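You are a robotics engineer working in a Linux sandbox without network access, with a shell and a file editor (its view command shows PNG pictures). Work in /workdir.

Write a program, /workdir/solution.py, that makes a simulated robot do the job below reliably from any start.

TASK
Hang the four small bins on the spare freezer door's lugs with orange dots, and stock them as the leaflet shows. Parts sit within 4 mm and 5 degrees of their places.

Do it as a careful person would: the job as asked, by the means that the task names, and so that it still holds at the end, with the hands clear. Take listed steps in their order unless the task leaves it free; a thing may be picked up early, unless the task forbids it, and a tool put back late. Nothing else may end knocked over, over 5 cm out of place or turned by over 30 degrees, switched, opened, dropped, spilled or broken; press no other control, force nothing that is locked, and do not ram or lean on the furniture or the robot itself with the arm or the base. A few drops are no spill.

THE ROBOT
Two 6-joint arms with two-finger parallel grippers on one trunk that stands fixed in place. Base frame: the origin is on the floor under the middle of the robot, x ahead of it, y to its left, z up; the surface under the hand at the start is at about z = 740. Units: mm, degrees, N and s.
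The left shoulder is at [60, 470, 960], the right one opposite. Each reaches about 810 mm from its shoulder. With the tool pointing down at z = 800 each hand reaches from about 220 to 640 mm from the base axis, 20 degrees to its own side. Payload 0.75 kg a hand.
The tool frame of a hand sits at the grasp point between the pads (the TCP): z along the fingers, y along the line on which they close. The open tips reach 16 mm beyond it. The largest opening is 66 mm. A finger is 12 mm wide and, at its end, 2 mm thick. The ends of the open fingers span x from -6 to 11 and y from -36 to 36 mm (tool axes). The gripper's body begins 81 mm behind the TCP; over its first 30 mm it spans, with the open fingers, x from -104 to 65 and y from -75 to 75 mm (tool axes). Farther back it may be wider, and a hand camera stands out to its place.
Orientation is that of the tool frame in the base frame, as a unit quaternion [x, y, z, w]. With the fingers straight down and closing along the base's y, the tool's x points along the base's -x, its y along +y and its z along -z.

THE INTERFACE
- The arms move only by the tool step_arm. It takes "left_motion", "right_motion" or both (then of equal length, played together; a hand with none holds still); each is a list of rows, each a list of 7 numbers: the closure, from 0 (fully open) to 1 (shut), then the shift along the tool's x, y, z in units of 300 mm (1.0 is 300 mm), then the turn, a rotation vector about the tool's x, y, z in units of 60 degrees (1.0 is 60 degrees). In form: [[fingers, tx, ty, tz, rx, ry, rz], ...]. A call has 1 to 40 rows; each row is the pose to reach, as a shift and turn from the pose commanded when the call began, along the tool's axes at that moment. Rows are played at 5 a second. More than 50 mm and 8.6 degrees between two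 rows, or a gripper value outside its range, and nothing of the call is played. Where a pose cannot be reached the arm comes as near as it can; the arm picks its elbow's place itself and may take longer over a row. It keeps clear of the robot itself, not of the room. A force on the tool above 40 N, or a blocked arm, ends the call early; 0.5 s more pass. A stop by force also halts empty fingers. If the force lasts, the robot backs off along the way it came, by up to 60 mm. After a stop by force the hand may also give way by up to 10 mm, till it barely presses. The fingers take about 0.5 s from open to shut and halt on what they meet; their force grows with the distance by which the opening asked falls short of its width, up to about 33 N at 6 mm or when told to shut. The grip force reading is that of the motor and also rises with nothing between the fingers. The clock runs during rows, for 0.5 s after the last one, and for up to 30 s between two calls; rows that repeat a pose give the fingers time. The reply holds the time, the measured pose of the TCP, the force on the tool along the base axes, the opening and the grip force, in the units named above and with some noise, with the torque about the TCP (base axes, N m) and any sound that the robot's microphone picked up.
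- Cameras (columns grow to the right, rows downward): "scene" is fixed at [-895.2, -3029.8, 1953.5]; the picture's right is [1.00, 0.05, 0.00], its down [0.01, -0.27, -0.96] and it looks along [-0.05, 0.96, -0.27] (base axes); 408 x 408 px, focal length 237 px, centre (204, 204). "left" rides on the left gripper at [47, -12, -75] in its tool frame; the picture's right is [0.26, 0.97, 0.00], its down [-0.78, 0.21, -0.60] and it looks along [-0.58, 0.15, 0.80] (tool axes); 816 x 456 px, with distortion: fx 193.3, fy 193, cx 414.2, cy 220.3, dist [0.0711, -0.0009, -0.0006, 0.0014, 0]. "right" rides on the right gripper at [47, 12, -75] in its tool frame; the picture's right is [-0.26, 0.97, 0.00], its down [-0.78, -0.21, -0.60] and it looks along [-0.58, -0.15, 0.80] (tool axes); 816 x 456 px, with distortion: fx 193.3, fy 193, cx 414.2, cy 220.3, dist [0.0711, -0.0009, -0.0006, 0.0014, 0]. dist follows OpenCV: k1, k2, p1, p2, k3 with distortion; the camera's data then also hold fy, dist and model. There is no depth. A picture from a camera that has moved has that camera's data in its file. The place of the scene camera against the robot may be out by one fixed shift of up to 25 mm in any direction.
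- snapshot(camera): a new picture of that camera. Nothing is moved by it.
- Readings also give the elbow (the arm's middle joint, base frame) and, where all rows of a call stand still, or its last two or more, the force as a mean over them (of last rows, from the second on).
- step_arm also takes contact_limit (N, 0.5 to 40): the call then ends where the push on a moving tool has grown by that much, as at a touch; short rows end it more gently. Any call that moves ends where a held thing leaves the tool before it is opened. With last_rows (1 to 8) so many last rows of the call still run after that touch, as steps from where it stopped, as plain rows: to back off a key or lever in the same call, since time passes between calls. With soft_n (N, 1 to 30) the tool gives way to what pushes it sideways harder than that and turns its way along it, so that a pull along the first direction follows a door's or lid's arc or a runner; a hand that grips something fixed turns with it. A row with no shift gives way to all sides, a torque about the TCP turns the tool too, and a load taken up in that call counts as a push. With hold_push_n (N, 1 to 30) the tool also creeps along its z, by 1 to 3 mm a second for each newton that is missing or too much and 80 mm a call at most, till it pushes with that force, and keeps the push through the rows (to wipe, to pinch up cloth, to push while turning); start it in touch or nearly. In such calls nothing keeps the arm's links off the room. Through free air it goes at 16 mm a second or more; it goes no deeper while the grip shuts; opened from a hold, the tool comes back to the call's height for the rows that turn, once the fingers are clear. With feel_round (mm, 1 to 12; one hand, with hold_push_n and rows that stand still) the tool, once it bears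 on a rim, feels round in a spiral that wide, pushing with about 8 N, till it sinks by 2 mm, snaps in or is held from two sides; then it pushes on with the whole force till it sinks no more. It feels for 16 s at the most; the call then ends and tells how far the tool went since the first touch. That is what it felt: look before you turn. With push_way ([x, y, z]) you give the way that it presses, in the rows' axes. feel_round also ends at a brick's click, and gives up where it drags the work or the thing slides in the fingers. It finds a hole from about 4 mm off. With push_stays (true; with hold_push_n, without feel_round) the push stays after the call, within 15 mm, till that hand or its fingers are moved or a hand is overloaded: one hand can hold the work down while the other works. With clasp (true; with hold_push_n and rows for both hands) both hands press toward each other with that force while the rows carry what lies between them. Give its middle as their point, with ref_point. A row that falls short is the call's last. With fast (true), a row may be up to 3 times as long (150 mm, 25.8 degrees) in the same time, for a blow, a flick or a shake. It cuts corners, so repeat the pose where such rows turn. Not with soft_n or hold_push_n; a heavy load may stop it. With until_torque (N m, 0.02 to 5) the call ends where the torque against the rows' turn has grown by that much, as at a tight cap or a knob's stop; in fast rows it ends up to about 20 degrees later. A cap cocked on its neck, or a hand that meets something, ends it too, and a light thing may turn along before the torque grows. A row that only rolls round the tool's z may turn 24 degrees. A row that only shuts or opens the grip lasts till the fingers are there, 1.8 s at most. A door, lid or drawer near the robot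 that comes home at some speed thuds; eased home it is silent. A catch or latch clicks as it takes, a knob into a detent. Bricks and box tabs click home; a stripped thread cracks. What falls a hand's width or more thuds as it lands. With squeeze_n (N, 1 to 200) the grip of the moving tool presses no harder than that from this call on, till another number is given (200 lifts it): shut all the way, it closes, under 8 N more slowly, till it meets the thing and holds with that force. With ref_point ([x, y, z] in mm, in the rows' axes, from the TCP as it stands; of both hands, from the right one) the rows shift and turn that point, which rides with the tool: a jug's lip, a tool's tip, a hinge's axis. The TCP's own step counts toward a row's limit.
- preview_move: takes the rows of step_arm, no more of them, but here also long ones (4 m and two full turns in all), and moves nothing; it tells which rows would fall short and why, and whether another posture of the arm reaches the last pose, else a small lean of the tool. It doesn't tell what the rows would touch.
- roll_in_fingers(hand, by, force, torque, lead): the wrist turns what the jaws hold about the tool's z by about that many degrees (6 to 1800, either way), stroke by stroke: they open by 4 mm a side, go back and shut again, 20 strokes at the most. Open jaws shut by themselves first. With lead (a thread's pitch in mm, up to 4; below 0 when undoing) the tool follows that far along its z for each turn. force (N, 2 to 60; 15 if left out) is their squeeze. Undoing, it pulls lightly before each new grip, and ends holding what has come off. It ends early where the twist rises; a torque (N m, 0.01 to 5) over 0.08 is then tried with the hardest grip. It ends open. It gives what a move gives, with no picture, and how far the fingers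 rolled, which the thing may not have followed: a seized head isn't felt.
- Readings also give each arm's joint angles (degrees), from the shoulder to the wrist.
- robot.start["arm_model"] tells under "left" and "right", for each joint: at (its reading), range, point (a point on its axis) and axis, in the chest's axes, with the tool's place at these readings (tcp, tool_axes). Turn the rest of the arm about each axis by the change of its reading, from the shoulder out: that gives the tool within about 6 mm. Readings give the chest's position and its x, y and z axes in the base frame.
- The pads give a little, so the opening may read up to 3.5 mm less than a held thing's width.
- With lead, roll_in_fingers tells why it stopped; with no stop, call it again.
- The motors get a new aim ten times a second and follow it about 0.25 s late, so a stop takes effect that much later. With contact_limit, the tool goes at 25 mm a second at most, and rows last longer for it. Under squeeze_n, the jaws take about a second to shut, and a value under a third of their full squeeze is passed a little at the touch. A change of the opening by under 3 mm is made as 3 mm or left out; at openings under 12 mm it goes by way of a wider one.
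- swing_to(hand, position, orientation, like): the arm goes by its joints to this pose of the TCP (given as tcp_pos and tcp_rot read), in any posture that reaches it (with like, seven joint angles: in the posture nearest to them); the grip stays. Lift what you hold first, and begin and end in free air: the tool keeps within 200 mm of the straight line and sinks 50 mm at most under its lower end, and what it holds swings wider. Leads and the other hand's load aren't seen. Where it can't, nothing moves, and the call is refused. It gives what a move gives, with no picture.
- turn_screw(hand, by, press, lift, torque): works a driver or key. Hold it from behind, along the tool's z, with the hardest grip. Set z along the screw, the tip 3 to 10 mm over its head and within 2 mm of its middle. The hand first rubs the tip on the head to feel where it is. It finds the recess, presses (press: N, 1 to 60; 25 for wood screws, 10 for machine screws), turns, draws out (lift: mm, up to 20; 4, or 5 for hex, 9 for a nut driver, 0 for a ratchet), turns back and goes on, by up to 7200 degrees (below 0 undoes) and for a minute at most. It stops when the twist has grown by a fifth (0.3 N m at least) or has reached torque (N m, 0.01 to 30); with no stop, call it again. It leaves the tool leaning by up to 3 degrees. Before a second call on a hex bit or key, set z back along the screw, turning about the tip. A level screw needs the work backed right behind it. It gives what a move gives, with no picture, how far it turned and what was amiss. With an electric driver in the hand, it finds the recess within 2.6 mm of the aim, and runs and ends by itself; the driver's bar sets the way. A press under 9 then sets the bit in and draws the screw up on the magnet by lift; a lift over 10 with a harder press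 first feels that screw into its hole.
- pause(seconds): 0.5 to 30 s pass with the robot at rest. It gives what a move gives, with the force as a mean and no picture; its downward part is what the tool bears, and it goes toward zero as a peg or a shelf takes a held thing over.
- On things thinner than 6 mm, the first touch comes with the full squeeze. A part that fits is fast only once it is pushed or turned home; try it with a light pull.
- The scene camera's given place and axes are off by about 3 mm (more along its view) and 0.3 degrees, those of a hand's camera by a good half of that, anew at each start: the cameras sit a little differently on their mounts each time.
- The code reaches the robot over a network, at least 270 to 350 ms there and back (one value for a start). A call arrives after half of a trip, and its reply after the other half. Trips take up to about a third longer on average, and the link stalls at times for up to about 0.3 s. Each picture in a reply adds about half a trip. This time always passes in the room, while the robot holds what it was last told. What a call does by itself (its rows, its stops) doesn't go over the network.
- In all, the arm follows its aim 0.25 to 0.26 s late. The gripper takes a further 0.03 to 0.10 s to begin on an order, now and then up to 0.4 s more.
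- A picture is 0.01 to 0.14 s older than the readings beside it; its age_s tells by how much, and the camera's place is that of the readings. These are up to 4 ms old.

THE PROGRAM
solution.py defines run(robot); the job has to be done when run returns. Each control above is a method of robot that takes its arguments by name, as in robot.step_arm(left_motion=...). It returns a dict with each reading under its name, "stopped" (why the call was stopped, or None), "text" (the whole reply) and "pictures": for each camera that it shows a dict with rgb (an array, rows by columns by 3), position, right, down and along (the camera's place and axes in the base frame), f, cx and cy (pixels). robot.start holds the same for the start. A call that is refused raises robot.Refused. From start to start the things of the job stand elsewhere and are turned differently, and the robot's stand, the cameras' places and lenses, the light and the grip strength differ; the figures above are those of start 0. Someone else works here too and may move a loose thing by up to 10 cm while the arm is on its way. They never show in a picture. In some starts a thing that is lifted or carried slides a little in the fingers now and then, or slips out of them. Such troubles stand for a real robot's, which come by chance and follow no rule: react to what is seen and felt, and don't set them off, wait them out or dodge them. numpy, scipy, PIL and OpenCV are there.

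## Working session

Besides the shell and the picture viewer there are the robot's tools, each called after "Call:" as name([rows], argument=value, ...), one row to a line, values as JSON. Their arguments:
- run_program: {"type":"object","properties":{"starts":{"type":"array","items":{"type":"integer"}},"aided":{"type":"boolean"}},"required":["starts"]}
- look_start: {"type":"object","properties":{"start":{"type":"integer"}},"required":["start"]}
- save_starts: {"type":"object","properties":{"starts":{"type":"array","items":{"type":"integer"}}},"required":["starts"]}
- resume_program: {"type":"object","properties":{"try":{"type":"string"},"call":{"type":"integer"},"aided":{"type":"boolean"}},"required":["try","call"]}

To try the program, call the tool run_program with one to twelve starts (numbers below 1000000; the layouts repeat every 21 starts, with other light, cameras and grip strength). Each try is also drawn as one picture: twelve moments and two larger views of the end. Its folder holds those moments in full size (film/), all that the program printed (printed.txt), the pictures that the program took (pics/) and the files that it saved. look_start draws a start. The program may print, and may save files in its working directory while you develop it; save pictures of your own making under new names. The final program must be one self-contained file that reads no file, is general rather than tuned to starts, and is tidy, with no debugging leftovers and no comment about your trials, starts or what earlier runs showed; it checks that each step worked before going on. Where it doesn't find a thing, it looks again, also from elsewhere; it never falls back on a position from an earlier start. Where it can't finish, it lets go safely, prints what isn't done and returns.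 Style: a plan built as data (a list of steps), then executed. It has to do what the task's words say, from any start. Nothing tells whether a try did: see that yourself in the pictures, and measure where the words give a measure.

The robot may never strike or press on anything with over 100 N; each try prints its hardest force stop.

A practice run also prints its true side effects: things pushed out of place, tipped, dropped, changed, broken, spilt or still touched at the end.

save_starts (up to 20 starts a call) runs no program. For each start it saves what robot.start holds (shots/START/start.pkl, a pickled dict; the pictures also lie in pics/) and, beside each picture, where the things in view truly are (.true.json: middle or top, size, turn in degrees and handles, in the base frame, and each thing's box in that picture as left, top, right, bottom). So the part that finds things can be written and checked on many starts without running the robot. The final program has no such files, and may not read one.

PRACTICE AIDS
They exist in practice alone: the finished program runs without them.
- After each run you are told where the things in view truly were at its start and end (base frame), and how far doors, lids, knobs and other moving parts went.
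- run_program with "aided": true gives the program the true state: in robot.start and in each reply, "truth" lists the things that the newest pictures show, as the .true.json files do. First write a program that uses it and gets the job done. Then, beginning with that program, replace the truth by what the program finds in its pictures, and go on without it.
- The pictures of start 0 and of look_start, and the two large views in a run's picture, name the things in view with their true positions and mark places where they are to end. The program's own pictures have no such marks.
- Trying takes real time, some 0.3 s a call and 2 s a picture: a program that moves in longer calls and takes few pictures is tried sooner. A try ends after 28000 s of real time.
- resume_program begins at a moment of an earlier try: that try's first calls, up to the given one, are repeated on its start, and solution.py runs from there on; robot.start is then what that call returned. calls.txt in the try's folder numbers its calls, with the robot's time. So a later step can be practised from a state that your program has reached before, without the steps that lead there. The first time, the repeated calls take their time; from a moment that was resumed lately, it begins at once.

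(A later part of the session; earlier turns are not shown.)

```bash
cd /workdir; ls; wc -l src/*; cat src/i_job.py
```

```text
dev
pics
runs
shots
sol_final_v1.py
solution.py
src
src_v10
src_v11
src_v12
src_v13
src_v6
src_v7
src_v8
src_v9
start0
  129 src/a_geo.py
  105 src/b_solid.py
  133 src/c_shape.py
  145 src/d_view.py
  132 src/e_cal.py
  120 src/f_fit.py
  310 src/g_arm.py
  140 src/h_grasp.py
  621 src/i_job.py
 1835 total
from h_grasp import *

# --------------------------------------------------------------------- job

# Tool poses (x, y, z, heading, pitch, roll) that show the door's dots from many sides, and the table.
DOOR_LOOKS = {
    "left": [(380, 310, 970, 10, 25, 5), (390, 260, 1090, -55, 45, -85), (430, 240, 1110, -55, 30, -80),
             (450, 290, 990, -70, 30, -70), (440, 30, 1010, 5, 20, 50), (350, 30, 1040, -20, 20, 5),
             (300, 110, 1010, 0, 40, -15), (370, 120, 1090, 5, 70, 85), (500, 110, 960, 10, 60, 20)],
    "right": [(380, -120, 1030, 20, 30, 15), (320, -70, 980, -10, 25, -5), (400, 0, 1090, 25, 40, 35),
              (360, 100, 1080, 45, 40, 15), (460, -20, 1010, 45, 40, -25), (430, 10, 1090, 50, 30, 70),
              (400, -60, 1080, 55, 20, 60), (440, -120, 1030, 85, 25, 80), (420, -200, 1000, 60, 55, 90)]}
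TABLE_LOOKS = {
    "left": [(330, 170, 1000, -20, 20, 0), (420, 370, 990, -45, 30, -10), (320, 390, 990, -20, 20, 0)],
    "right": [(310, -30, 960, 20, 30, 0), (440, -150, 970, 55, 30, 20), (370, -170, 1040, 40, 20, 30),
              (280, -170, 1000, 40, 30, 15)]}
CLOSE_LOOKS = [(-85, 0, 25, 0, 45, 0), (-75, 55, 45, -30, 40, 0), (-75, -55, 45, 30, 40, 0)]    # from a thing's top
SIDESTEPS = [(0, 0, 0), (-20, 90, 30), (-20, -90, 30)]    # of all looks, while something is not found
PARKED = {"left": aim((300, 470, 1130), 0, 0), "right": aim((300, -470, 1130), 0, 0)}
FURNITURE = [block((330, 1000), (-900, 900), (690, TABLE + 14)), block((-200, 200), (-600, 600), (600, 850))]
UNSEEN = [block((590, 800), (-200, 450), (700, 1240)), block((300, 900), (-900, 1000), (700, TABLE + 135))]

# How far a thing may be from where it is thought to be: mm along and degrees about its own axes.
ON_TABLE = (6, 6, 0.7, 0.01, 0.01, 6)
ON_DOOR = (6, 5, 2, 0.7, 1.5, 5)
AT_FINGERS = (2, 2, 0.7, 0.3, 0.3, 2)
IN_BIN = (1, 0.5, 0.7)    # the height and the two tilts of goods that stand in a bin
IN_HAND = {BIN: (1.5, 0.3, 1.2, 0.8, 4, 0.7), CAN: (2, 0.5, 3, 2, 5, 2),
           CARTON: (0.8, 1.5, 2, 3, 4, 1), BOX: (0.8, 1.5, 2, 3, 4, 1)}
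FAINT, PLAIN = 0.45, 0.55    # shares of its outline that a half hidden and a free standing thing must show
ALLOWED = 4.0     # mm and degrees that a thing may be off its place
TOLERANCE = 2.4   # mm across the floor from which on goods are nudged nearer
PRESS = 8.0       # N beyond a thing's weight under which a fingertip drags it along
NUDGES, TRIES = 8, 14    # at most, for one thing and for one step

Move = collections.namedtuple("Move", "value arm thing pose grasp")
NO_MOVE = Move(-np.inf, None, None, None, None)
DETOUR = {BIN: 8.5, CAN: 5, CARTON: 4, BOX: 4}    # mm of room that setting it down on the way must gain


class Job:
    """What is known of the table and the door, and the skills that change them."""

    def __init__(self, robot, plan):
        self.wanted = collections.Counter(step.shape for step in plan)
        self.troubles = (Trouble, robot.Refused)
        self.arms = [Arm(robot, hand) for hand in ("left", "right")]
        self.door, self.levels, self.things = None, None, []
        self.span, self.grounds = (np.inf, -np.inf), []
        self.sure = False    # whether all things are where they are thought to be

    # ---- the room

    def screens(self, but=None):
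        """The solids that may hide a thing."""
        return ([solid.moved(self.door) for solid in DOOR_BODY]
                + [solid for thing in self.things if thing is not but and thing.shape is not BIN
                   for solid in thing.solids])

    def obstacles(self, arm, but=None):
        """The solids to keep off. Beyond the span of the job's things, clutter is assumed."""
        if not self.things:
            return FURNITURE + UNSEEN
        clutter = [block((330, 1000), ys, (TABLE, TABLE + height)) for margin, height in ((17, 78), (45, 135))
                   for ys in ((-900, self.span[0] - margin), (self.span[1] + margin, 1000))]
        return (FURNITURE + clutter + [solid.moved(self.door) for solid in DOOR_BODY + DOOR_PARTS]
                + [solid for thing in self.things if thing not in (but, arm.held) for solid in thing.solids])

    def leave(self, arm, goal):
        """Take an empty hand to a pose high over the table."""
        solids = self.obstacles(arm)
        if arm.tool[2, 3] < TABLE + 180:
            arm.rise(solids + UNSEEN[1:])
        arm.travel(goal, solids)

    def take_turn(self, arm=None):
        """Park the arms but this one."""
        for other in self.arms:
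            if other is not arm and norm(other.tool[:3, 3] - PARKED[other.hand][:3, 3]) > 40:
                self.leave(other, PARKED[other.hand])

    def is_free(self, arm, goal):
        """Whether an empty hand reaches a pose and has room there."""
        joints = arm.calibration.joints(goal)
        return joint_room(joints) > 0 and arm.clearance(joints, self.obstacles(arm), arm.skin()) > 12

    def tour(self, arm, looks, sidestep):
        """Pictures from those of the looks that are free."""
        self.take_turn(arm)
        views = []
        for look in looks:
            goal = aim(np.add(look[:3], sidestep), *look[3:])
            if self.is_free(arm, goal):
                self.leave(arm, goal)
                if arm.closure < 1:
                    arm.grip(0)
                views.append(arm.look())
        return views

    def calibrate(self, arm):
        """Find the door, calibrate an arm on it, and return the pictures taken."""
        views = []
        for sidestep in SIDESTEPS:
            views += self.tour(arm, DOOR_LOOKS[arm.hand] + TABLE_LOOKS[arm.hand], sidestep)
            with contextlib.suppress(Trouble):
                self.door, self.levels = arm.calibration.settle(views, self.door)
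                return views
        raise Trouble(f"the {arm.hand} camera does not find the door's orange dots")

    def survey(self):
        """Calibrate both arms, and find the door and all loose things."""
        self.find([view for arm in self.arms for view in self.calibrate(arm)])
        if not self.sure:
            self.review()
        self.note_grounds()

    def note_grounds(self):
        """Take the ground under and between the bins, and that of the goods, to be flat: its outline and height."""
        for shapes in [BIN], [CAN, CARTON, BOX]:
            things = [thing for thing in self.things if thing.shape in shapes]
            height = np.median([thing.pose[2, 3] for thing in things] or TABLE)
            points = [apply(thing.pose, thing.shape.skin) * [1, 1, 0] + z * UP
                      for thing in things if abs(thing.pose[2, 3] - height) < 2 for z in (TABLE - 9, TABLE + 120)]
            self.grounds += [(Solid(np.vstack(points)), height)] if points else []

    def find(self, views):
        """Find the loose things anew in the pictures."""
        before, self.things = self.things, [thing for thing in self.things if thing.step]
        for shape, count in (self.wanted - collections.Counter(thing.shape for thing in self.things)).items():
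            poses = [thing.pose for thing in before if thing.shape is shape and not thing.step]
            poses = [pose for pose in poses if pose[2, 3] < TABLE + 8]
            poses += guesses(shape, views, self.screens(), count + 5)
            fits = [Fit(shape, pose, best_views(views, apply(pose, shape.coat[:, :3]), self.screens()),
                        (8, 8, 3, 0.01, 0.01, 8), self.screens()) for pose in poses]
            for fit in sorted(fits, key=lambda fit: -fit.edges * fit.colour):
                others = [solid for thing in self.things for solid in thing.solids]
                inner = apply(fit.pose, shape.skin - 1.5 * unit(shape.skin - shape.middle[:3, 3]))
                if count and fit.edges > 0.6 and least_gap(inner, others) > -0.7:
                    self.things.append(Thing(shape, fit.pose))
                    count -= 1
        for thing in self.things:
            ys = apply(thing.pose, thing.shape.skin)[:, 1]
            self.span = min(self.span[0], ys.min()), max(self.span[1], ys.max())
        self.sure = len(self.things) == self.wanted.total()

    def review(self):
        """Look over the table again, from more and more places until all things are found."""
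        views = []
        for sidestep in SIDESTEPS:
            views += [view for arm in self.arms for view in self.tour(arm, TABLE_LOOKS[arm.hand], sidestep)]
            self.find(views)
            if self.sure:
                return
        self.sure = True

    def standing(self, thing):
        """The pose of goods that stand on their bin's floor, where they were last seen."""
        middle = shift((self.place_of(thing.step) @ thing.shape.middle)[:3, 3] - self.miss(thing))
        return middle @ turn("y", -SLOPE) @ turn("z", heading_of(thing.pose)) @ inv(thing.shape.middle)

    def measure(self, arm, thing, spread, views=(), least=FAINT):
        """Look at a thing from where the arm is, note its pose, and return how far that has changed."""
        views, shape, pivot = views or [arm.look()], thing.shape, None
        if thing is arm.held:
            thing.pose, shape = arm.tool @ arm.hold, shape.gripped
            pivot = thing.pose @ shift(apply(inv(arm.hold), PADS))
        elif thing.step and shape is not BIN:
            thing.pose, spread = self.standing(thing), spread[:2] + IN_BIN + spread[5:]
        spread = np.multiply(spread, [1] * 5 + [bool(shape.symmetry) or 0.01])
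        fit = Fit(shape, thing.pose, views, spread, self.screens(thing), pivot)
        if fit.edges < 0.6 or shape.apart(thing.pose, fit.pose) > 3:
            wider = Fit(shape, thing.pose, views, 2.5 * spread, self.screens(thing), pivot)
            fit = wider if wider.edges > fit.edges + 0.06 else fit
        if fit.edges < least:
            raise Trouble(f"the {shape.name} is not where it should be")
        change, thing.pose = shape.apart(thing.pose, fit.pose), fit.pose
        thing.seen = thing is not arm.held
        if thing is arm.held:
            arm.hold = inv(arm.tool) @ fit.pose
        return change

    def glance(self, *arguments, **options):
        """Measure a thing if it shows well enough, and else keep to what is known."""
        try:
            return self.measure(*arguments, **options)
        except Trouble:
            return 0.0

    def inspect(self, thing):
        """Look for a thing on the door from more and more sides. If it is not there, it is lost."""
        top, views = apply(thing.pose, thing.shape.size * UP), []
        for arm in sorted(self.arms, key=lambda arm: norm(arm.tool[:3, 3] - top)):
            views += self.tour(arm, CLOSE_LOOKS, top)
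            with contextlib.suppress(Trouble):
                if views:
                    self.measure(arm, thing, ON_DOOR, views)
                    return
        self.things.remove(thing)
        raise Trouble(f"the {thing.shape.name} is not on the door")

    # ---- choosing

    def best_way(self, arm, solids, hold, opening, ways):
        """The value of the roomiest way for a thing held so, and that way."""
        tools = np.array([way.poses[::-1] for way in ways]) @ inv(hold)
        value, index = arm.easiest(np.concatenate([tools, tools[:, :1] @ LEAVING], axis=1),
                                   np.array([way.cost for way in ways]), solids, opening, -3 if arm.held else 0)
        return value, None if index is None else ways[index]

    def endings(self, thing, grasps, ways):
        """The arms and grasps with which a thing can go one of the ways, best first."""
        found = []
        for arm in self.arms:
            solids = self.obstacles(arm, thing)
            for grasp in grasps[thing.shape]:
                value, way = self.best_way(arm, solids, inv(grasp.lifted), grasp.going, ways)
                if way:
                    found.append((value - grasp.cost, arm, grasp, way))
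        return sorted(found, key=lambda ending: -ending[0])

    def best_move(self, thing, poses, endings, worth=-np.inf):
        """The best move, if it beats that worth, that takes a thing from one of the poses to one of the endings."""
        best, poses = NO_MOVE, np.vstack([twins(thing.shape, pose) for pose in poses])
        solids = {arm: self.obstacles(arm, thing) for arm in self.arms}
        lift, least = (0, -0.5) if thing.step else (25, 2.5)
        for value, arm, grasp, way in endings:
            if value <= worth:
                break
            tools = poses @ grasp.pose
            swing = abs(arm.calibration.joints(tools) - arm.calibration.joints(way.poses[0] @ grasp.pose))
            ease, index = arm.easiest(np.stack([tools, tools @ BACK_OFF, shift(0, 0, lift) @ tools], axis=1),
                                      0.012 * np.nansum(swing, axis=1), solids[arm], grasp.coming, least)
            if value + 0.8 * (ease - AMPLE) > worth:
                worth = value + 0.8 * (ease - AMPLE)
                best = Move(worth, arm, thing, poses[index], grasp)
        return best

    def staging_poses(self, thing):
        """Free poses on the flat ground that things have stood on."""
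        others = [solid for other in self.things if other is not thing for solid in other.solids]
        turns = turn("z", (0, -20, 20, -40, -60) if thing.shape.symmetry else (0,))
        poses = []
        for ground, height in self.grounds:
            xs, ys, _ = map(np.arange, ground.corners.min(axis=0), ground.corners.max(axis=0), (14, 24, 1))
            poses += [pose for x, y in itertools.product(xs, ys) for pose in shift(x, y, height) @ turns
                      if ground.gap(apply(pose, thing.shape.skin)).max() < 3
                      and least_gap(apply(pose, thing.shape.skin), others, 13) > 12]
        return poses

    def choose(self, things, ways):
        """A move of one of the things toward its place, and the ways for that move.

        A thing that is awkward to take straight there is first set down where it is easier to take.
        """
        endings = self.endings(things[0], CARRYING, ways)
        best = max((self.best_move(thing, [thing.pose], endings) for thing in things), key=lambda move: move.value)
        worth, chosen, detour = best.value, ways, DETOUR[things[0].shape]
        for thing in things if endings and worth < endings[0][0] - detour else ():
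            poses = self.staging_poses(thing)
            for _ in range(4):
                later = self.best_move(thing, poses, endings, worth + detour) if poses else NO_MOVE
                if later is NO_MOVE:
                    break
                down = ways_down(thing.shape, later.pose)
                move = self.best_move(thing, [thing.pose], self.endings(thing, PASSING, down), worth)
< truncated lines 293-342 >
...Bring the held thing to the start of a way, and return that way."""
        arm.rise(self.obstacles(arm))
        for _ in range(3):
            way = self.way_for(arm, ways)
            arm.travel(way.poses[0] @ inv(arm.hold), self.obstacles(arm))
            if self.measure(arm, arm.held, IN_HAND[arm.held.shape]) < 3:
                return way
        raise Trouble(f"the {arm.held.shape.name} keeps sliding in the fingers")

    def steer(self, arm, pose, tolerance=1.0, speed=8):
        """Bring the held thing to a pose."""
        goal = pose @ inv(arm.hold)
        arm.glide(goal, speed=speed)
        arm.settle(goal, arm.hold[:3, 3], tolerance)

    def set_down(self, arm, way, ways=()):
        """Aim the held thing just over the floor and lower it, again and again until it lands well; let it go."""
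        thing, offset = arm.held, -0.5 * UP
        ways = [other for other in ways if abs(heading_of(inv(other.poses[-1]) @ way.poses[-1])) < 1]
        for pose in way.poses[1:-2]:
            self.steer(arm, pose, 1.8)
        for count in range(6):
            arm.load = -thing.shape.weight * UP
            self.steer(arm, way.poses[-2], 1.5)
            if thing.step:
                if self.glance(arm, thing, IN_HAND[thing.shape]) > 1.5:
                    way = self.way_for(arm, ways)
                self.steer(arm, way.poses[-2], 0.9)
            arm.glide(shift(offset) @ way.poses[-1] @ inv(arm.hold), speed=4, free=False)
            arm.bear(0 * UP)
            if thing.step:
                self.glance(arm, thing, IN_HAND[thing.shape])
            miss = (way.poses[-1] - arm.tool @ arm.hold)[:3, 3]
            if norm(miss * [0.6, 1, 0.5]) < (1.5 + 0.2 * count if thing.step else 4):
                break
            offset = np.clip(offset + 0.6 * miss, -3, 3)
        if abs(miss[2]) > 8:
            raise Trouble(f"the {thing.shape.name} does not go down")
        self.let_go(arm, way.rest)

    def hang(self, arm, place):
        """Lead the bin in by the corner that is held, feel for the rib, push it home and lower it."""
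        side = np.sign(inv(arm.hold)[1, 3])

        def pose(near, far, across=0.0, height=RAISED):
            yaw = np.degrees(np.arctan2(side * (far - near), 176))
            return place @ shift((near + far) / 2 + 36, side * across, height) @ turn("z", yaw) @ shift(-36, 0, 0)

        def push(*poses):
            arm.glide(*(pose @ inv(arm.hold) for pose in poses), speed=5, free=False)
            if (inv(poses[-1]) @ arm.tool @ arm.hold)[0, 3] < -8:
                raise Trouble("the bin catches on the door")

        self.steer(arm, pose(-39, -50, -3))
        push(pose(-26, -38, -3), pose(-26, -38, 3))
        push(pose(-20, -20, 2))
        push(pose(-5, -5))
        self.glance(arm, arm.held, IN_HAND[BIN])
        self.steer(arm, pose(-3, -3))
        push(pose(1.5, 2.5))
        push(pose(1.5, 2.5, 0, -2))
        arm.bear(0 * UP)
        self.let_go(arm, place)

    def let_go(self, arm, rest):
        """Open the fingers as far as there is room, draw back, and look for the thing at its rest pose."""
        thing = arm.held
        wider = [opening for opening in arm.grasp.going + np.array([3, 6]) if opening <= FULL_OPENING
                 and arm.clearance(arm.joints, self.obstacles(arm), hand_skin(opening)) > 2]
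        arm.grip(max(wider, default=arm.grasp.going), rows=5)
        arm.held, thing.pose = None, rest
        arm.withdraw(arm.tool @ BACK_OFF, 8)
        self.check(arm, thing)

    def check(self, arm, thing):
        """See where a thing has come to rest, and its neighbours too."""
        views = [arm.look()]
        self.measure(arm, thing, ON_DOOR if thing.step else ON_TABLE, views)
        for other in self.things:
            if other is not thing and other.shape is thing.shape and norm((other.pose - thing.pose)[:3, 3]) < 100:
                self.glance(arm, other, AT_FINGERS, views, least=0.7)

    def clear_hands(self):
        """Back out of a trouble, and put what is held down on the table."""
        for arm in self.arms:
            if arm.held:
                arm.grip(0, arm.held.shape.squeeze, rows=7)
                arm.held.step = None
                arm.held = arm.held if arm.grips(arm.held.shape) else None
            arm.load = (-arm.held.shape.weight if arm.held else 0) * UP
            if arm.trail and not arm.held and arm.grasp:
                arm.grip(arm.grasp.going)
            arm.retrace()
            if arm.held:
                thing = arm.held
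                arm.rise(self.obstacles(arm))
                self.glance(arm, thing, IN_HAND[thing.shape])
                way = self.way_for(arm, [
                    way._replace(cost=0.01 * norm(pose[:3, 3] - thing.pose[:3, 3]) + 5 * (pose is thing.home))
                    for pose in [thing.home] + self.staging_poses(thing) for way in ways_down(thing.shape, pose)])
                arm.travel(way.poses[0] @ inv(arm.hold), self.obstacles(arm))
                self.set_down(arm, way)

    # ---- the steps

    def place_of(self, step):
        """The pose at which the step's thing is to end."""
        height = LUG_HEIGHTS[self.levels[step.column][step.level]] - HOOK_HEIGHT
        place = self.door @ shift(BIN_DEPTH, COLUMNS[step.column], height)
        if step.shape is BIN:
            return place
        holder = min((thing.pose for thing in self.things if thing.shape is BIN),
                     key=lambda pose: norm(pose[:3, 3] - place[:3, 3]))
        return place @ shift(0, step.across + np.clip(0.6 * (inv(place) @ holder)[1, 3], -1.5, 1.5), FLOOR)

    def bring(self, step, setbacks):
        """Take a loose thing to the step's place, or nearer to it."""
        if not self.sure:
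            self.review()
        place = self.place_of(step)
        ways = ways_in(step.shape, place, setbacks)
        loose = [thing for thing in self.things if thing.shape is step.shape and not thing.step]
        if not loose:
            raise Trouble(f"no loose {step.shape.name} is in sight")
        move, chosen = self.choose(loose, ways)
        self.pick(move, 25)
        way = self.carry(move.arm, chosen)
        move.thing.step = step if chosen is ways else None
        if move.thing.step and step.shape is BIN:
            self.hang(move.arm, place)
        else:
            self.set_down(move.arm, way, chosen)

    def miss(self, thing):
        """The level shift that would bring a thing's middle to its place."""
        return ((self.place_of(thing.step) - thing.pose) @ thing.shape.middle)[:3, 3] * [1, 1, 0]

    def askew(self, thing):
        """The turn, in degrees, that would square a pack with its place."""
        return thing.shape.symmetry and (heading_of(inv(thing.pose) @ self.place_of(thing.step)) + 90) % 180 - 90

    def wants_nudge(self, thing):
        error = max(norm(self.miss(thing)), 0.75 * abs(self.askew(thing)))
        return thing.nudges < NUDGES and error > TOLERANCE + 0.2 * thing.nudges

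    def reach_for(self, thing, spot, touches, away, stroke):
        """Bring shut fingertips to a spot beside the middle of a thing's top; return the arm and its pose there."""
        def at_spot():
            return shift(apply(thing.pose, thing.shape.size * UP) + spot)

        tools, costs = map(np.array, zip(*touches))
        solids, touching = self.obstacles(self.arms[0]), at_spot() @ tools
        runs = np.stack([touching, shift(1.4 * min(norm(self.miss(thing)), 5) * stroke) @ touching,
                         shift(away) @ touching, shift(away) @ touching @ BACK_OFF], axis=1)
        free = [least_gap(apply(run[-1], hand_skin(FULL_OPENING)), solids) > 4 for run in runs]
        choices = [(*arm.easiest(runs[free], costs[free], self.obstacles(arm, thing),
                                 opening=0, least=1, bend=STRETCHED), arm) for arm in self.arms]
        _, index, arm = max(choices, key=lambda choice: choice[0])
        if index is None:
            raise Trouble(f"no fingertip reaches the {thing.shape.name}")
        self.take_turn(arm)
        arm.grasp = None
        arm.grip(0)
        arm.travel(runs[free][index, -1], solids)
        arm.grip(FULL_OPENING, rows=5)
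        self.measure(arm, thing, ON_DOOR)
        goal, thing.seen = at_spot() @ tools[free][index], False
        arm.grip(0, rows=5)
        arm.glide(shift(away) @ goal)
        arm.settle(shift(away) @ goal, TIPS, 1.2, heights=0.7)
        arm.glide(goal, speed=3, free=False)
        return arm, goal

    def shove(self, thing, way):
        """Push a thing along and square: inward low on its front, else with a slanting finger on its top's edge."""
        toward, reach = way, thing.shape.size[0] / 2
        if thing.shape.symmetry:
            axis = abs(way @ thing.pose[:3, :2]).argmax()
            toward = unit(thing.pose[:3, axis] * [1, 1, 0]) * np.sign(way @ thing.pose[:3, axis])
            reach = thing.shape.size[axis] / 2
        depth, away, stroke = 2.5, 7 * UP, 0.3 * toward - 0.25 * UP
        if toward[0] > 0.7:
            depth, away, stroke = thing.shape.size[2] - RIM[1] - 6, -6 * toward, 0.7 * toward
        arm, goal = self.reach_for(thing, -reach * toward, shoves(toward, depth), away, stroke)
        for _ in range(8):
            left, askew = self.miss(thing) @ toward, self.askew(thing)
            left = max(left, min(abs(askew) - 1, left + 2.5))
            if left < 1:
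                break
            goal = shift(min(left, 4) * stroke) @ goal
            arm.glide(shift(np.clip(4 * askew, -9, 9) * np.cross(toward, UP)) @ goal, speed=3, free=False)
            self.measure(arm, thing, AT_FINGERS)
            thing.seen = False
        return arm, away

    def drag(self, thing, way):
        """Draw a thing along under the fingertips."""
        arm, _ = self.reach_for(thing, -UP, presses(way), 7 * UP, way)
        move, press = self.miss(thing), PRESS + thing.shape.weight + min(thing.nudges, 4)
        if move @ way > 1.5:
            arm.draw(move + thing.slack * way, press, 0.2 * (press + thing.shape.weight))
            thing.pose = shift(0.7 * move) @ thing.pose
        return arm, 7 * UP

    def nudge(self, thing):
        """Move goods that stand off their place. Cartons are too low for the pads to reach their tops."""
        miss = self.miss(thing)
        depth_first = norm(miss) < TOLERANCE or thing.shape is CARTON and abs(miss[0]) > 2
        way = unit(np.array([miss[0] + 1, 0, 0]) if depth_first else miss)
        shoved = way[0] > 0.7 or thing.shape is CARTON or abs(self.askew(thing)) > 3
        thing.nudges += 1
        arm, away = (self.shove if shoved else self.drag)(thing, way)
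        arm.glide(shift(1.4 * away) @ arm.tool, speed=4)
        arm.withdraw(arm.tool @ BACK_OFF, 10)
        arm.grip(FULL_OPENING, rows=5)
        self.check(arm, thing)
        thing.slack = np.clip(thing.slack + min(self.miss(thing) @ way, 2.5), 0, 5)

    def rehang(self, thing):
        """Lift a bin that hangs badly off its lugs and hang it again, unless it is stocked."""
        place = self.place_of(thing.step)
        if any(other is not thing and norm(other.pose[:3, 3] - place[:3, 3]) < 80 for other in self.things):
            return False
        move = self.best_move(thing, [thing.pose], self.endings(thing, UNHOOKING, [Way([place], place, 0)]))
        if move is not NO_MOVE:
            self.pick(move, RAISED + place[2, 3] - thing.pose[2, 3])
            self.hang(move.arm, place)
        return move is not NO_MOVE

    def error(self, step):
        """How far the step's thing was seen from its place, in mm or degrees; and that thing."""
        for thing in self.things:
            if thing.step is step:
                place = self.place_of(step)
                if step.shape is BIN:    # at its right height, the ribs and lugs leave it no play to speak of
                    place = place @ shift(np.clip((inv(place) @ thing.pose)[:3, 3], (-2.5, -4, 0), (2.5, 4, 0)))
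                    return step.shape.apart(thing.pose, place), thing
                return max(norm(self.miss(thing)), abs(self.askew(thing))), thing
        return np.inf, None

    def perform(self, step):
        """Work on a step until a look shows that it is done."""
        setbacks = collections.Counter()
        for _ in range(TRIES):
            try:
                self.clear_hands()
                error, thing = self.error(step)
                if not thing:
                    self.bring(step, setbacks.total())
                elif not thing.seen:
                    self.inspect(thing)
                elif step.shape is BIN:
                    if error < ALLOWED or not self.rehang(thing):
                        break
                elif self.wants_nudge(thing):
                    self.nudge(thing)
                else:
                    break
            except self.troubles as trouble:
                print(f"To {step.words}: {trouble}.")
                self.sure = False
                setbacks[str(trouble)] += 1
                if setbacks[str(trouble)] > 3:
                    break
        if self.error(step)[0] > ALLOWED * (1.5 if step.shape is BIN else 3):
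            raise Trouble(f"could not {step.words}")

    def finish(self):
        """Leave both hands empty, open and clear."""
        with contextlib.suppress(*self.troubles):
            self.clear_hands()
        for arm in self.arms:
            if not arm.held:
                with contextlib.suppress(*self.troubles):
                    self.leave(arm, PARKED[arm.hand])
                    arm.grip(FULL_OPENING)


LEFT, RIGHT = LOWER, UPPER = 0, 1
Step = collections.namedtuple("Step", "words shape column level across")
PLAN = [
    Step("hang the lower left bin", BIN, LEFT, LOWER, 0),
    Step("hang the lower right bin", BIN, RIGHT, LOWER, 0),
    Step("stand the left can in the lower left bin", CAN, LEFT, LOWER, 56.5),
    Step("stand the middle can in the lower left bin", CAN, LEFT, LOWER, 0),
    Step("stand the right can in the lower left bin", CAN, LEFT, LOWER, -56.5),
    Step("stand the left carton in the lower right bin", CARTON, RIGHT, LOWER, 42),
    Step("stand the right carton in the lower right bin", CARTON, RIGHT, LOWER, -42),
    Step("hang the upper left bin", BIN, LEFT, UPPER, 0),
    Step("hang the upper right bin", BIN, RIGHT, UPPER, 0),
    Step("stand the box in the upper left bin", BOX, LEFT, UPPER, 0),
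]


def run(robot):
    job = Job(robot, PLAN)
    try:
        job.survey()
        for count, step in enumerate(PLAN):
            job.perform(step)
            for earlier in PLAN[:count]:
                job.perform(earlier)
    except job.troubles as trouble:
        print(f"Giving up: {trouble}.")
    job.finish()
    undone = [step.words for step in PLAN if job.error(step)[0] > ALLOWED]
    print("Not done: " + "; ".join(undone) + "." if undone else "All bins are hung and stocked.")
```

```bash
cd /workdir; cat src/g_arm.py; cat dev/mk.sh dev/ed.py
```

```text
from f_fit import *

# ------------------------------------------------------------------ motion

LINK_MASSES = np.array([0.8, 0.8, 0.32, 0.41, 0.12, 0.6])    # kg
LINK_MIDDLES = [(0, 0, 0), (20, 0, 220), (0, 0, 105), (0, 0, 50), (0, 0, 40), (0, 0, 85), (0, 0, 0)]
SAG = np.array([0.17, 0.17, 0.19, 0.9, 0.5, 0])              # degrees for each N m
FRICTION = np.array([0.25, 0, 0.4, 0.2, 0.13, 0.25])         # degrees
LOAD_FRICTION = np.array([0, 0.09, 0, 0, 0, 0])              # degrees for each N m
LEAST_BEND, STRETCHED = 28.0, 21.0                           # degrees of the elbow, with and without reach to spare
AMPLE = 12.0                                                 # mm of room beyond which more is no better
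JUMP = np.array([0.2, 0.2, 0.25, 0.4, 0.4, 0.4])             # degrees, the least that a joint moves


def joint_torques(hand, joints, load):
    """The torques (N m) of the arm's weight and of a force on the tool."""
    frames, forces = chain(hand, joints), np.vstack([np.outer(LINK_MASSES, -9.81 * UP), load])
    middles = np.array([apply(frame, middle) for frame, middle in zip(frames, LINK_MIDDLES)])
    torques = []
    for k, (frame, axis) in enumerate(zip(frames, JOINT_AXES)):
        moment = np.cross(middles[k:] - frame[:3, 3], forces[k:]).sum(axis=0) / 1000
        torques.append(moment @ (frame[:3, 2] * MIRROR[hand] if axis == "z" else frame[:3, 1]))
    return np.array(torques)


def roomy(hand, joints):
    """Whether a posture is far from the joints' limits and has the wrist well before the shoulder."""
    frames = chain(hand, joints)
    ahead = (frames[4][:3, 3] - SHOULDER[hand]) @ frames[0][:3, 0]
    return joint_room(joints) > 3 and joints[2] > 35 and ahead > 110


def joint_line(a, b, step):
    count = max(1, int(np.ceil(np.abs(b - a).max() / step)))
    return a + np.linspace(0, 1, count + 1)[1:, None] * (b - a)


class Arm:
    """One arm, driven so that its true tool, not its command, gets where it is sent."""

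    def __init__(self, robot, hand):
        self.robot, self.hand = robot, hand
        self.note(robot.start)
        self.calibration = Calibration(hand, self.read_tool, robot.start["pictures"][hand])
        self.closure, self.command = 0.0, None
        self.bias, self.drag = np.zeros(6), np.zeros(6)    # learnt changes to sag and friction
        self.held, self.hold = None, None    # the thing in the hand, and its pose in the tool's frame
        self.load = np.zeros(3)    # the force (N) on the hand
        self.grasp, self.trail = None, []    # the last grasp, and the postures since it was in free air

    def note(self, reply):
        self.read_tool = shift(reply[f"{self.hand}_tcp_pos"])
        self.read_tool[:3, :3] = Rotation.from_quat(reply[f"{self.hand}_tcp_rot"]).as_matrix()
        self.joints = inverse(self.hand, self.read_tool)
        if np.isnan(self.joints).any():
            self.joints = np.delete(reply[f"{self.hand}_joint angles"], 2)
        self.opening = reply[f"{self.hand}_grip_width"]

    @property
    def tool(self):
        return self.calibration.tool(self.joints)

    def look(self):
        picture = self.robot.snapshot(camera=self.hand)["pictures"][self.hand]
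        view = View(picture, self.calibration, self.opening)
        self.joints = view.joints
        return view

    def lead(self, joints, way):
        """The command that brings the joints here against sag and friction, moving the given way."""
        torques = joint_torques(self.hand, joints, self.load)
        friction = FRICTION + LOAD_FRICTION * abs(torques) + self.drag
        return joints + way * friction - SAG * torques + self.bias

    def take_over(self):
        """Make the commanded pose a known one."""
        command = self.lead(self.joints, 0)
        pose = forward(self.hand, command)
        self.note(self.robot.swing_to(
            hand=self.hand, position=pose[:3, 3].tolist(), like=np.insert(command, 2, 0).tolist(),
            orientation=Rotation.from_matrix(pose[:3, :3]).as_quat().tolist()))
        self.command = command

    def send(self, commands, **options):
        """Play commanded joint angles, one set to a row."""
        for first in range(0, len(commands), 40):
            part = commands[first:first + 40]
            steps = inv(forward(self.hand, self.command)) @ forward(self.hand, np.array(part))
            rows = [[self.closure] + (untwist(step) / np.repeat([300, 60], 3)).tolist() for step in steps]
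            reply = self.robot.step_arm(**{f"{self.hand}_motion": rows}, **options)
            self.note(reply)
            self.command = part[-1]
            astray = abs(np.delete(reply[f"{self.hand}_joint angles"], 2) - self.command).max() > 12
            if reply["stopped"] or astray:
                self.command = None
                raise Trouble(f"the {self.hand} arm was stopped: {reply['stopped'] or 'it left its path'}")

    def follow(self, path, speed, free=True):
        """Follow a path of joint angles at so many mm a row; in free air, learn what it fell short."""
        if self.command is None:
            self.take_over()
        last, way, commands = self.joints, np.zeros(6), [self.command]
        for joints in path:
            way = np.clip(way + (joints - last) / 0.1, -1, 1)
            commands += list(joint_line(commands[-1], self.lead(joints, way), 0.5))
            last = joints
        tools = forward(self.hand, np.array(commands))
        steps = np.array([untwist(step) for step in inv(tools[:-1]) @ tools[1:]])
        lengths = np.max([norm(steps[:, :3], axis=1), 5.5 * norm(steps[:, 3:], axis=1),
                          5 * abs(np.diff(commands, axis=0)).max(axis=1)], axis=0)
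        reached = np.r_[0, np.cumsum(lengths + 1e-6)]
        count = int(reached[-1] / speed) + (4 if reached[-1] > 3 * speed else 2)
        rates = np.minimum(np.minimum(np.arange(count), np.arange(count)[::-1]) + 1, 3)
        marks = np.cumsum(rates) / rates.sum() * reached[-1]
        rows = np.transpose([np.interp(marks, reached, angles) for angles in np.transpose(commands)])
        self.send(list(rows) + [rows[-1]] * 2 + [self.lead(last, 0)])
        if free:
            short = np.clip(last - self.joints, -0.6, 0.6)
            self.bias = np.clip(self.bias + 0.5 * short * abs(way), -0.9, 0.9)
            self.drag = np.clip(self.drag + 0.15 * short * way, -0.5 * FRICTION - 0.1, 0.5)

    def bear(self, load):
        """Stay in place against a force."""
        self.load = load
        self.follow([self.joints], 4, free=False)

    def draw(self, move, press, pull):
        """Press the fingertips down, and draw them along against a pull until they have made the move."""
        aimed = shift(move) @ self.tool
        goal = apply(aimed, TIPS)
        self.bear(press * UP)
        for count in range(9):
            left = (goal - apply(self.tool, TIPS)) * [1, 1, 0]
            if left @ unit(move) < 0.6:
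                break
            aimed = shift(bool(count) * left) @ aimed
            self.load = press * UP - pull * unit(left)
            self.glide(aimed, speed=2, free=False)
        self.bear(0 * UP)

    def line(self, start, goal, step=8.0):
        """Joint angles along a straight way of the tool; None if it leaves the arm's range."""
        move = untwist(inv(start) @ goal)
        count = int(max(norm(move[:3]), 4 * norm(move[3:])) / step) + 1
        path = self.calibration.joints(start @ np.array([twist(move * k / count) for k in range(count + 1)]))
        reached = joint_room(path) > -5
        if reached[-1] and abs(np.diff(path[reached], axis=0)).max(initial=0) < 3 * step:
            return path[1:][reached[1:]]
        return None

    def glide(self, *goals, speed=10.0, free=True):
        """Go straight from goal to goal."""
        lines = [self.line(start, goal) for start, goal in zip((self.tool,) + goals, goals)]
        if any(line is None for line in lines):
            raise Trouble(f"the {self.hand} arm cannot go straight to its goal")
        self.trail += [self.joints] + list(np.vstack(lines))[:-1]
        self.follow(np.vstack(lines), speed, free)

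    def withdraw(self, goal, speed):
        """Go to a goal from which there is no need to back out. Beyond halfway, stay within reach."""
        half = self.tool @ twist(untwist(inv(self.tool) @ goal) / 2)
        for nearer in 0, 15, 30:
            lines = self.line(self.tool, half), self.line(half, shift(-nearer, 0, 0) @ goal)
            if all(line is not None for line in lines):
                self.trail = []
                return self.follow(np.vstack(lines), speed)
        raise Trouble(f"the {self.hand} arm cannot draw back")

    def retrace(self):
        """Back out along the way by which the hand has glided in."""
        trail, self.trail = self.trail, []
        if trail:
            self.follow(trail[::-1], 8, free=False)

    def settle(self, goal, point=(0, 0, 0), tolerance=1.0, heights=0.3, tries=6):
        """Bring a point of the tool to its goal. Joints move in jumps, so as few as can be are moved."""
        weights = np.array([1, 1, heights, 0.5, 0.5, 0.5])    # for each mm along x, y, z and each degree

        def miss(joints):
            tool = self.calibration.tool(joints)
            return weights * np.r_[apply(tool, point) - apply(goal, point), untwist(inv(goal) @ tool)[3:]]

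        def correction(chosen):
            step = np.zeros(6)
            step[list(chosen)] = np.linalg.lstsq(rates[:, chosen], -now, rcond=0.01)[0]
            too_fine = np.maximum(JUMP - abs(step), 0)[list(chosen)] * norm(rates[:, chosen], axis=0)
            return np.sum((now + rates @ step) ** 2) + np.sum(0.2 + too_fine ** 2), list(step)

        for _ in range(tries):
            now = miss(self.joints)
            if norm(now) < tolerance:
                break
            if norm(now) > 25:
                raise Trouble(f"the {self.hand} arm is far from its goal")
            rates = np.transpose([miss(self.joints + step) - now for step in np.eye(6)])
            _, step = min(correction(chosen) for count in range(1, 7)
                          for chosen in itertools.combinations(range(6), count))
            self.follow([self.joints + step], 10)
        return norm(miss(self.joints))

    def grip(self, opening, squeeze=200, rows=3):
        """Set the fingers to an opening, or shut them on a thing."""
        if self.command is None:
            self.take_over()
        self.closure = 1 - opening / FULL_OPENING
        self.send([self.command] * rows, squeeze_n=squeeze)

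    def grips(self, shape):
        """Whether the shut fingers stand as far apart as the shape holds them."""
        return shape.width[0] < self.opening < shape.width[1]

    def clearance(self, path, solids, skin, far=60.0):
        """Least distance of the forearm, and of points that ride with the tool, from the solids."""
        frames = self.calibration.frames(np.atleast_2d(path))
        far = least_gap(apply(frames[3], FOREARM_SKIN), solids, far)
        return least_gap(apply(frames[6], skin), solids, far)

    def easiest(self, runs, costs, solids, opening, least, bend=LEAST_BEND):
        """Value and index of the best of several runs of tool poses, each with its tightest first.

        The value is the room (mm) that the hand has, less the cost and less for joints near their limits.
        """
        paths = self.calibration.joints(runs)
        limits = np.fmin(joint_room(paths), paths[..., 2] - bend).min(axis=1)
        costs = costs + 0.04 * np.maximum(14 - limits, 0) ** 2
        best, skin = (-np.inf, None), hand_skin(opening)
        for k in np.argsort(costs):
            needed = max(least, best[0] + costs[k])
            if (limits[k] >= 0 and needed < AMPLE
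                    and least_gap(apply(runs[k, 0], skin), solids, needed + 0.1) > needed):
                room = self.clearance(paths[k], solids, skin, AMPLE)
                if room > least:
                    best = max(best, (room - 1.5 * max(4 - room, 0) - costs[k], k), key=lambda pair: pair[0])
        return best

    def skin(self):
        """Points on the hand and on what it holds, in the tool's frame."""
        load = [apply(self.hold, self.held.shape.skin)] if self.held else []
        return np.vstack([hand_skin(self.opening)] + load)

    def rise(self, solids, heights=range(0, 121, 15)):
        """Go straight up until the hand, with what it holds, is well clear of the solids."""
        best, tool, skin = (-np.inf, None), self.tool, self.skin()
        for height in heights:
            path = self.line(tool, shift(0, 0, height) @ tool)
            room = -np.inf if path is None else self.clearance(path[-1], solids, skin, 24)
            if room < best[0] - 3:
                break
            if room > best[0] + 2:
                best = (room, path if height else None)
        if best[1] is not None:
            self.follow(best[1], 12)

    def vias(self, start, goal):
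        """Postures above, behind and beside the direct way between two postures."""
        for share, back, aside, up in itertools.product(
                (0, 0.33, 0.67, 1), (0, 45, 100, 170), (0, -80, 80), (0, 50, 110, 180)):
            direct = start + share * (goal - start)
            joints = self.calibration.joints(shift(-back, aside, up) @ self.calibration.tool(direct))
            if joint_room(joints) > -99 and (back or up):
                yield np.r_[joints[:3], direct[3:]]
                if not aside and abs(joints - direct).max() < 50:
                    yield joints

    def route(self, goal, solids, margin):
        """The shortest path of joint angles to the goal that keeps off the solids, or None."""
        start, skin = self.joints, self.skin()
        ends = [self.clearance(joints, solids, skin) - 2 for joints in (start, goal)]

        def is_open(a, b):
            path = joint_line(a, b, 1.5)
            needed = np.min([np.full(len(path), margin)] + [
                gap + margin / 45 * abs(path - end).max(axis=1) for gap, end in zip(ends, (start, goal))], axis=0)
            needed = 2 * (needed // 2)
            return all(self.clearance(path[needed == gap], solids, skin, gap + 1) > gap for gap in np.unique(needed))

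        if is_open(start, goal):
            return joint_line(start, goal, 4)
        nodes = np.array([start, goal] + [via for via in self.vias(start, goal) if roomy(self.hand, via)
                                          and self.clearance(via, solids, skin, margin + 6) > margin + 5])
        lengths = norm((nodes[:, None] - nodes) * [1, 1, 1, 0.5, 0.5, 0.3], axis=2) + 3
        lengths[0, 1], checked = np.inf, set()
        for _ in range(150):
            _, before = dijkstra(lengths, indices=0, return_predecessors=True)
            stops = [1]
            while stops[0] > 0:
                stops.insert(0, before[stops[0]])
            if stops[0] < 0:
                return None
            for a, b in zip(stops, stops[1:]):
                if (a, b) not in checked and not is_open(nodes[a], nodes[b]):
                    near = [norm(nodes - nodes[end], axis=1) < (12 if end > 1 else 1) for end in (a, b)]
                    lengths[np.ix_(*near)] += 25
                    lengths[a, b] = np.inf
                    break
                checked.add((a, b))
            else:
                return np.vstack([joint_line(nodes[a], nodes[b], 4) for a, b in zip(stops, stops[1:])])

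    def travel(self, goal, solids):
        """Go to a pose round the solids; the tighter the way, the slower."""
        joints = self.calibration.joints(goal)
        if joint_room(joints) < -5:
            raise Trouble(f"the {self.hand} arm cannot reach its goal")
        self.trail = []
        for margin in 24, 14, 8:
            path = self.route(joints, solids, margin)
            if path is not None:
                return self.follow(path, margin if self.held else 1.3 * margin)
        raise Trouble(f"the {self.hand} arm finds no free way")
#!/bin/bash
cd /workdir/src; python3 ../dev/build.py $(ls [a-y]_*.py) $(for f in "$@"; do echo ../dev/$f; done); python3 -c "import ast;ast.parse(open('/workdir/solution.py').read())"
def sub(p,*pairs):
    p=p if '/' in p else '/workdir/src/'+p
    t=open(p).read()
    for a,b in pairs:
        assert t.count(a)==1,(p,a,t.count(a))
        t=t.replace(a,b)
    open(p,'w').write(t)
```

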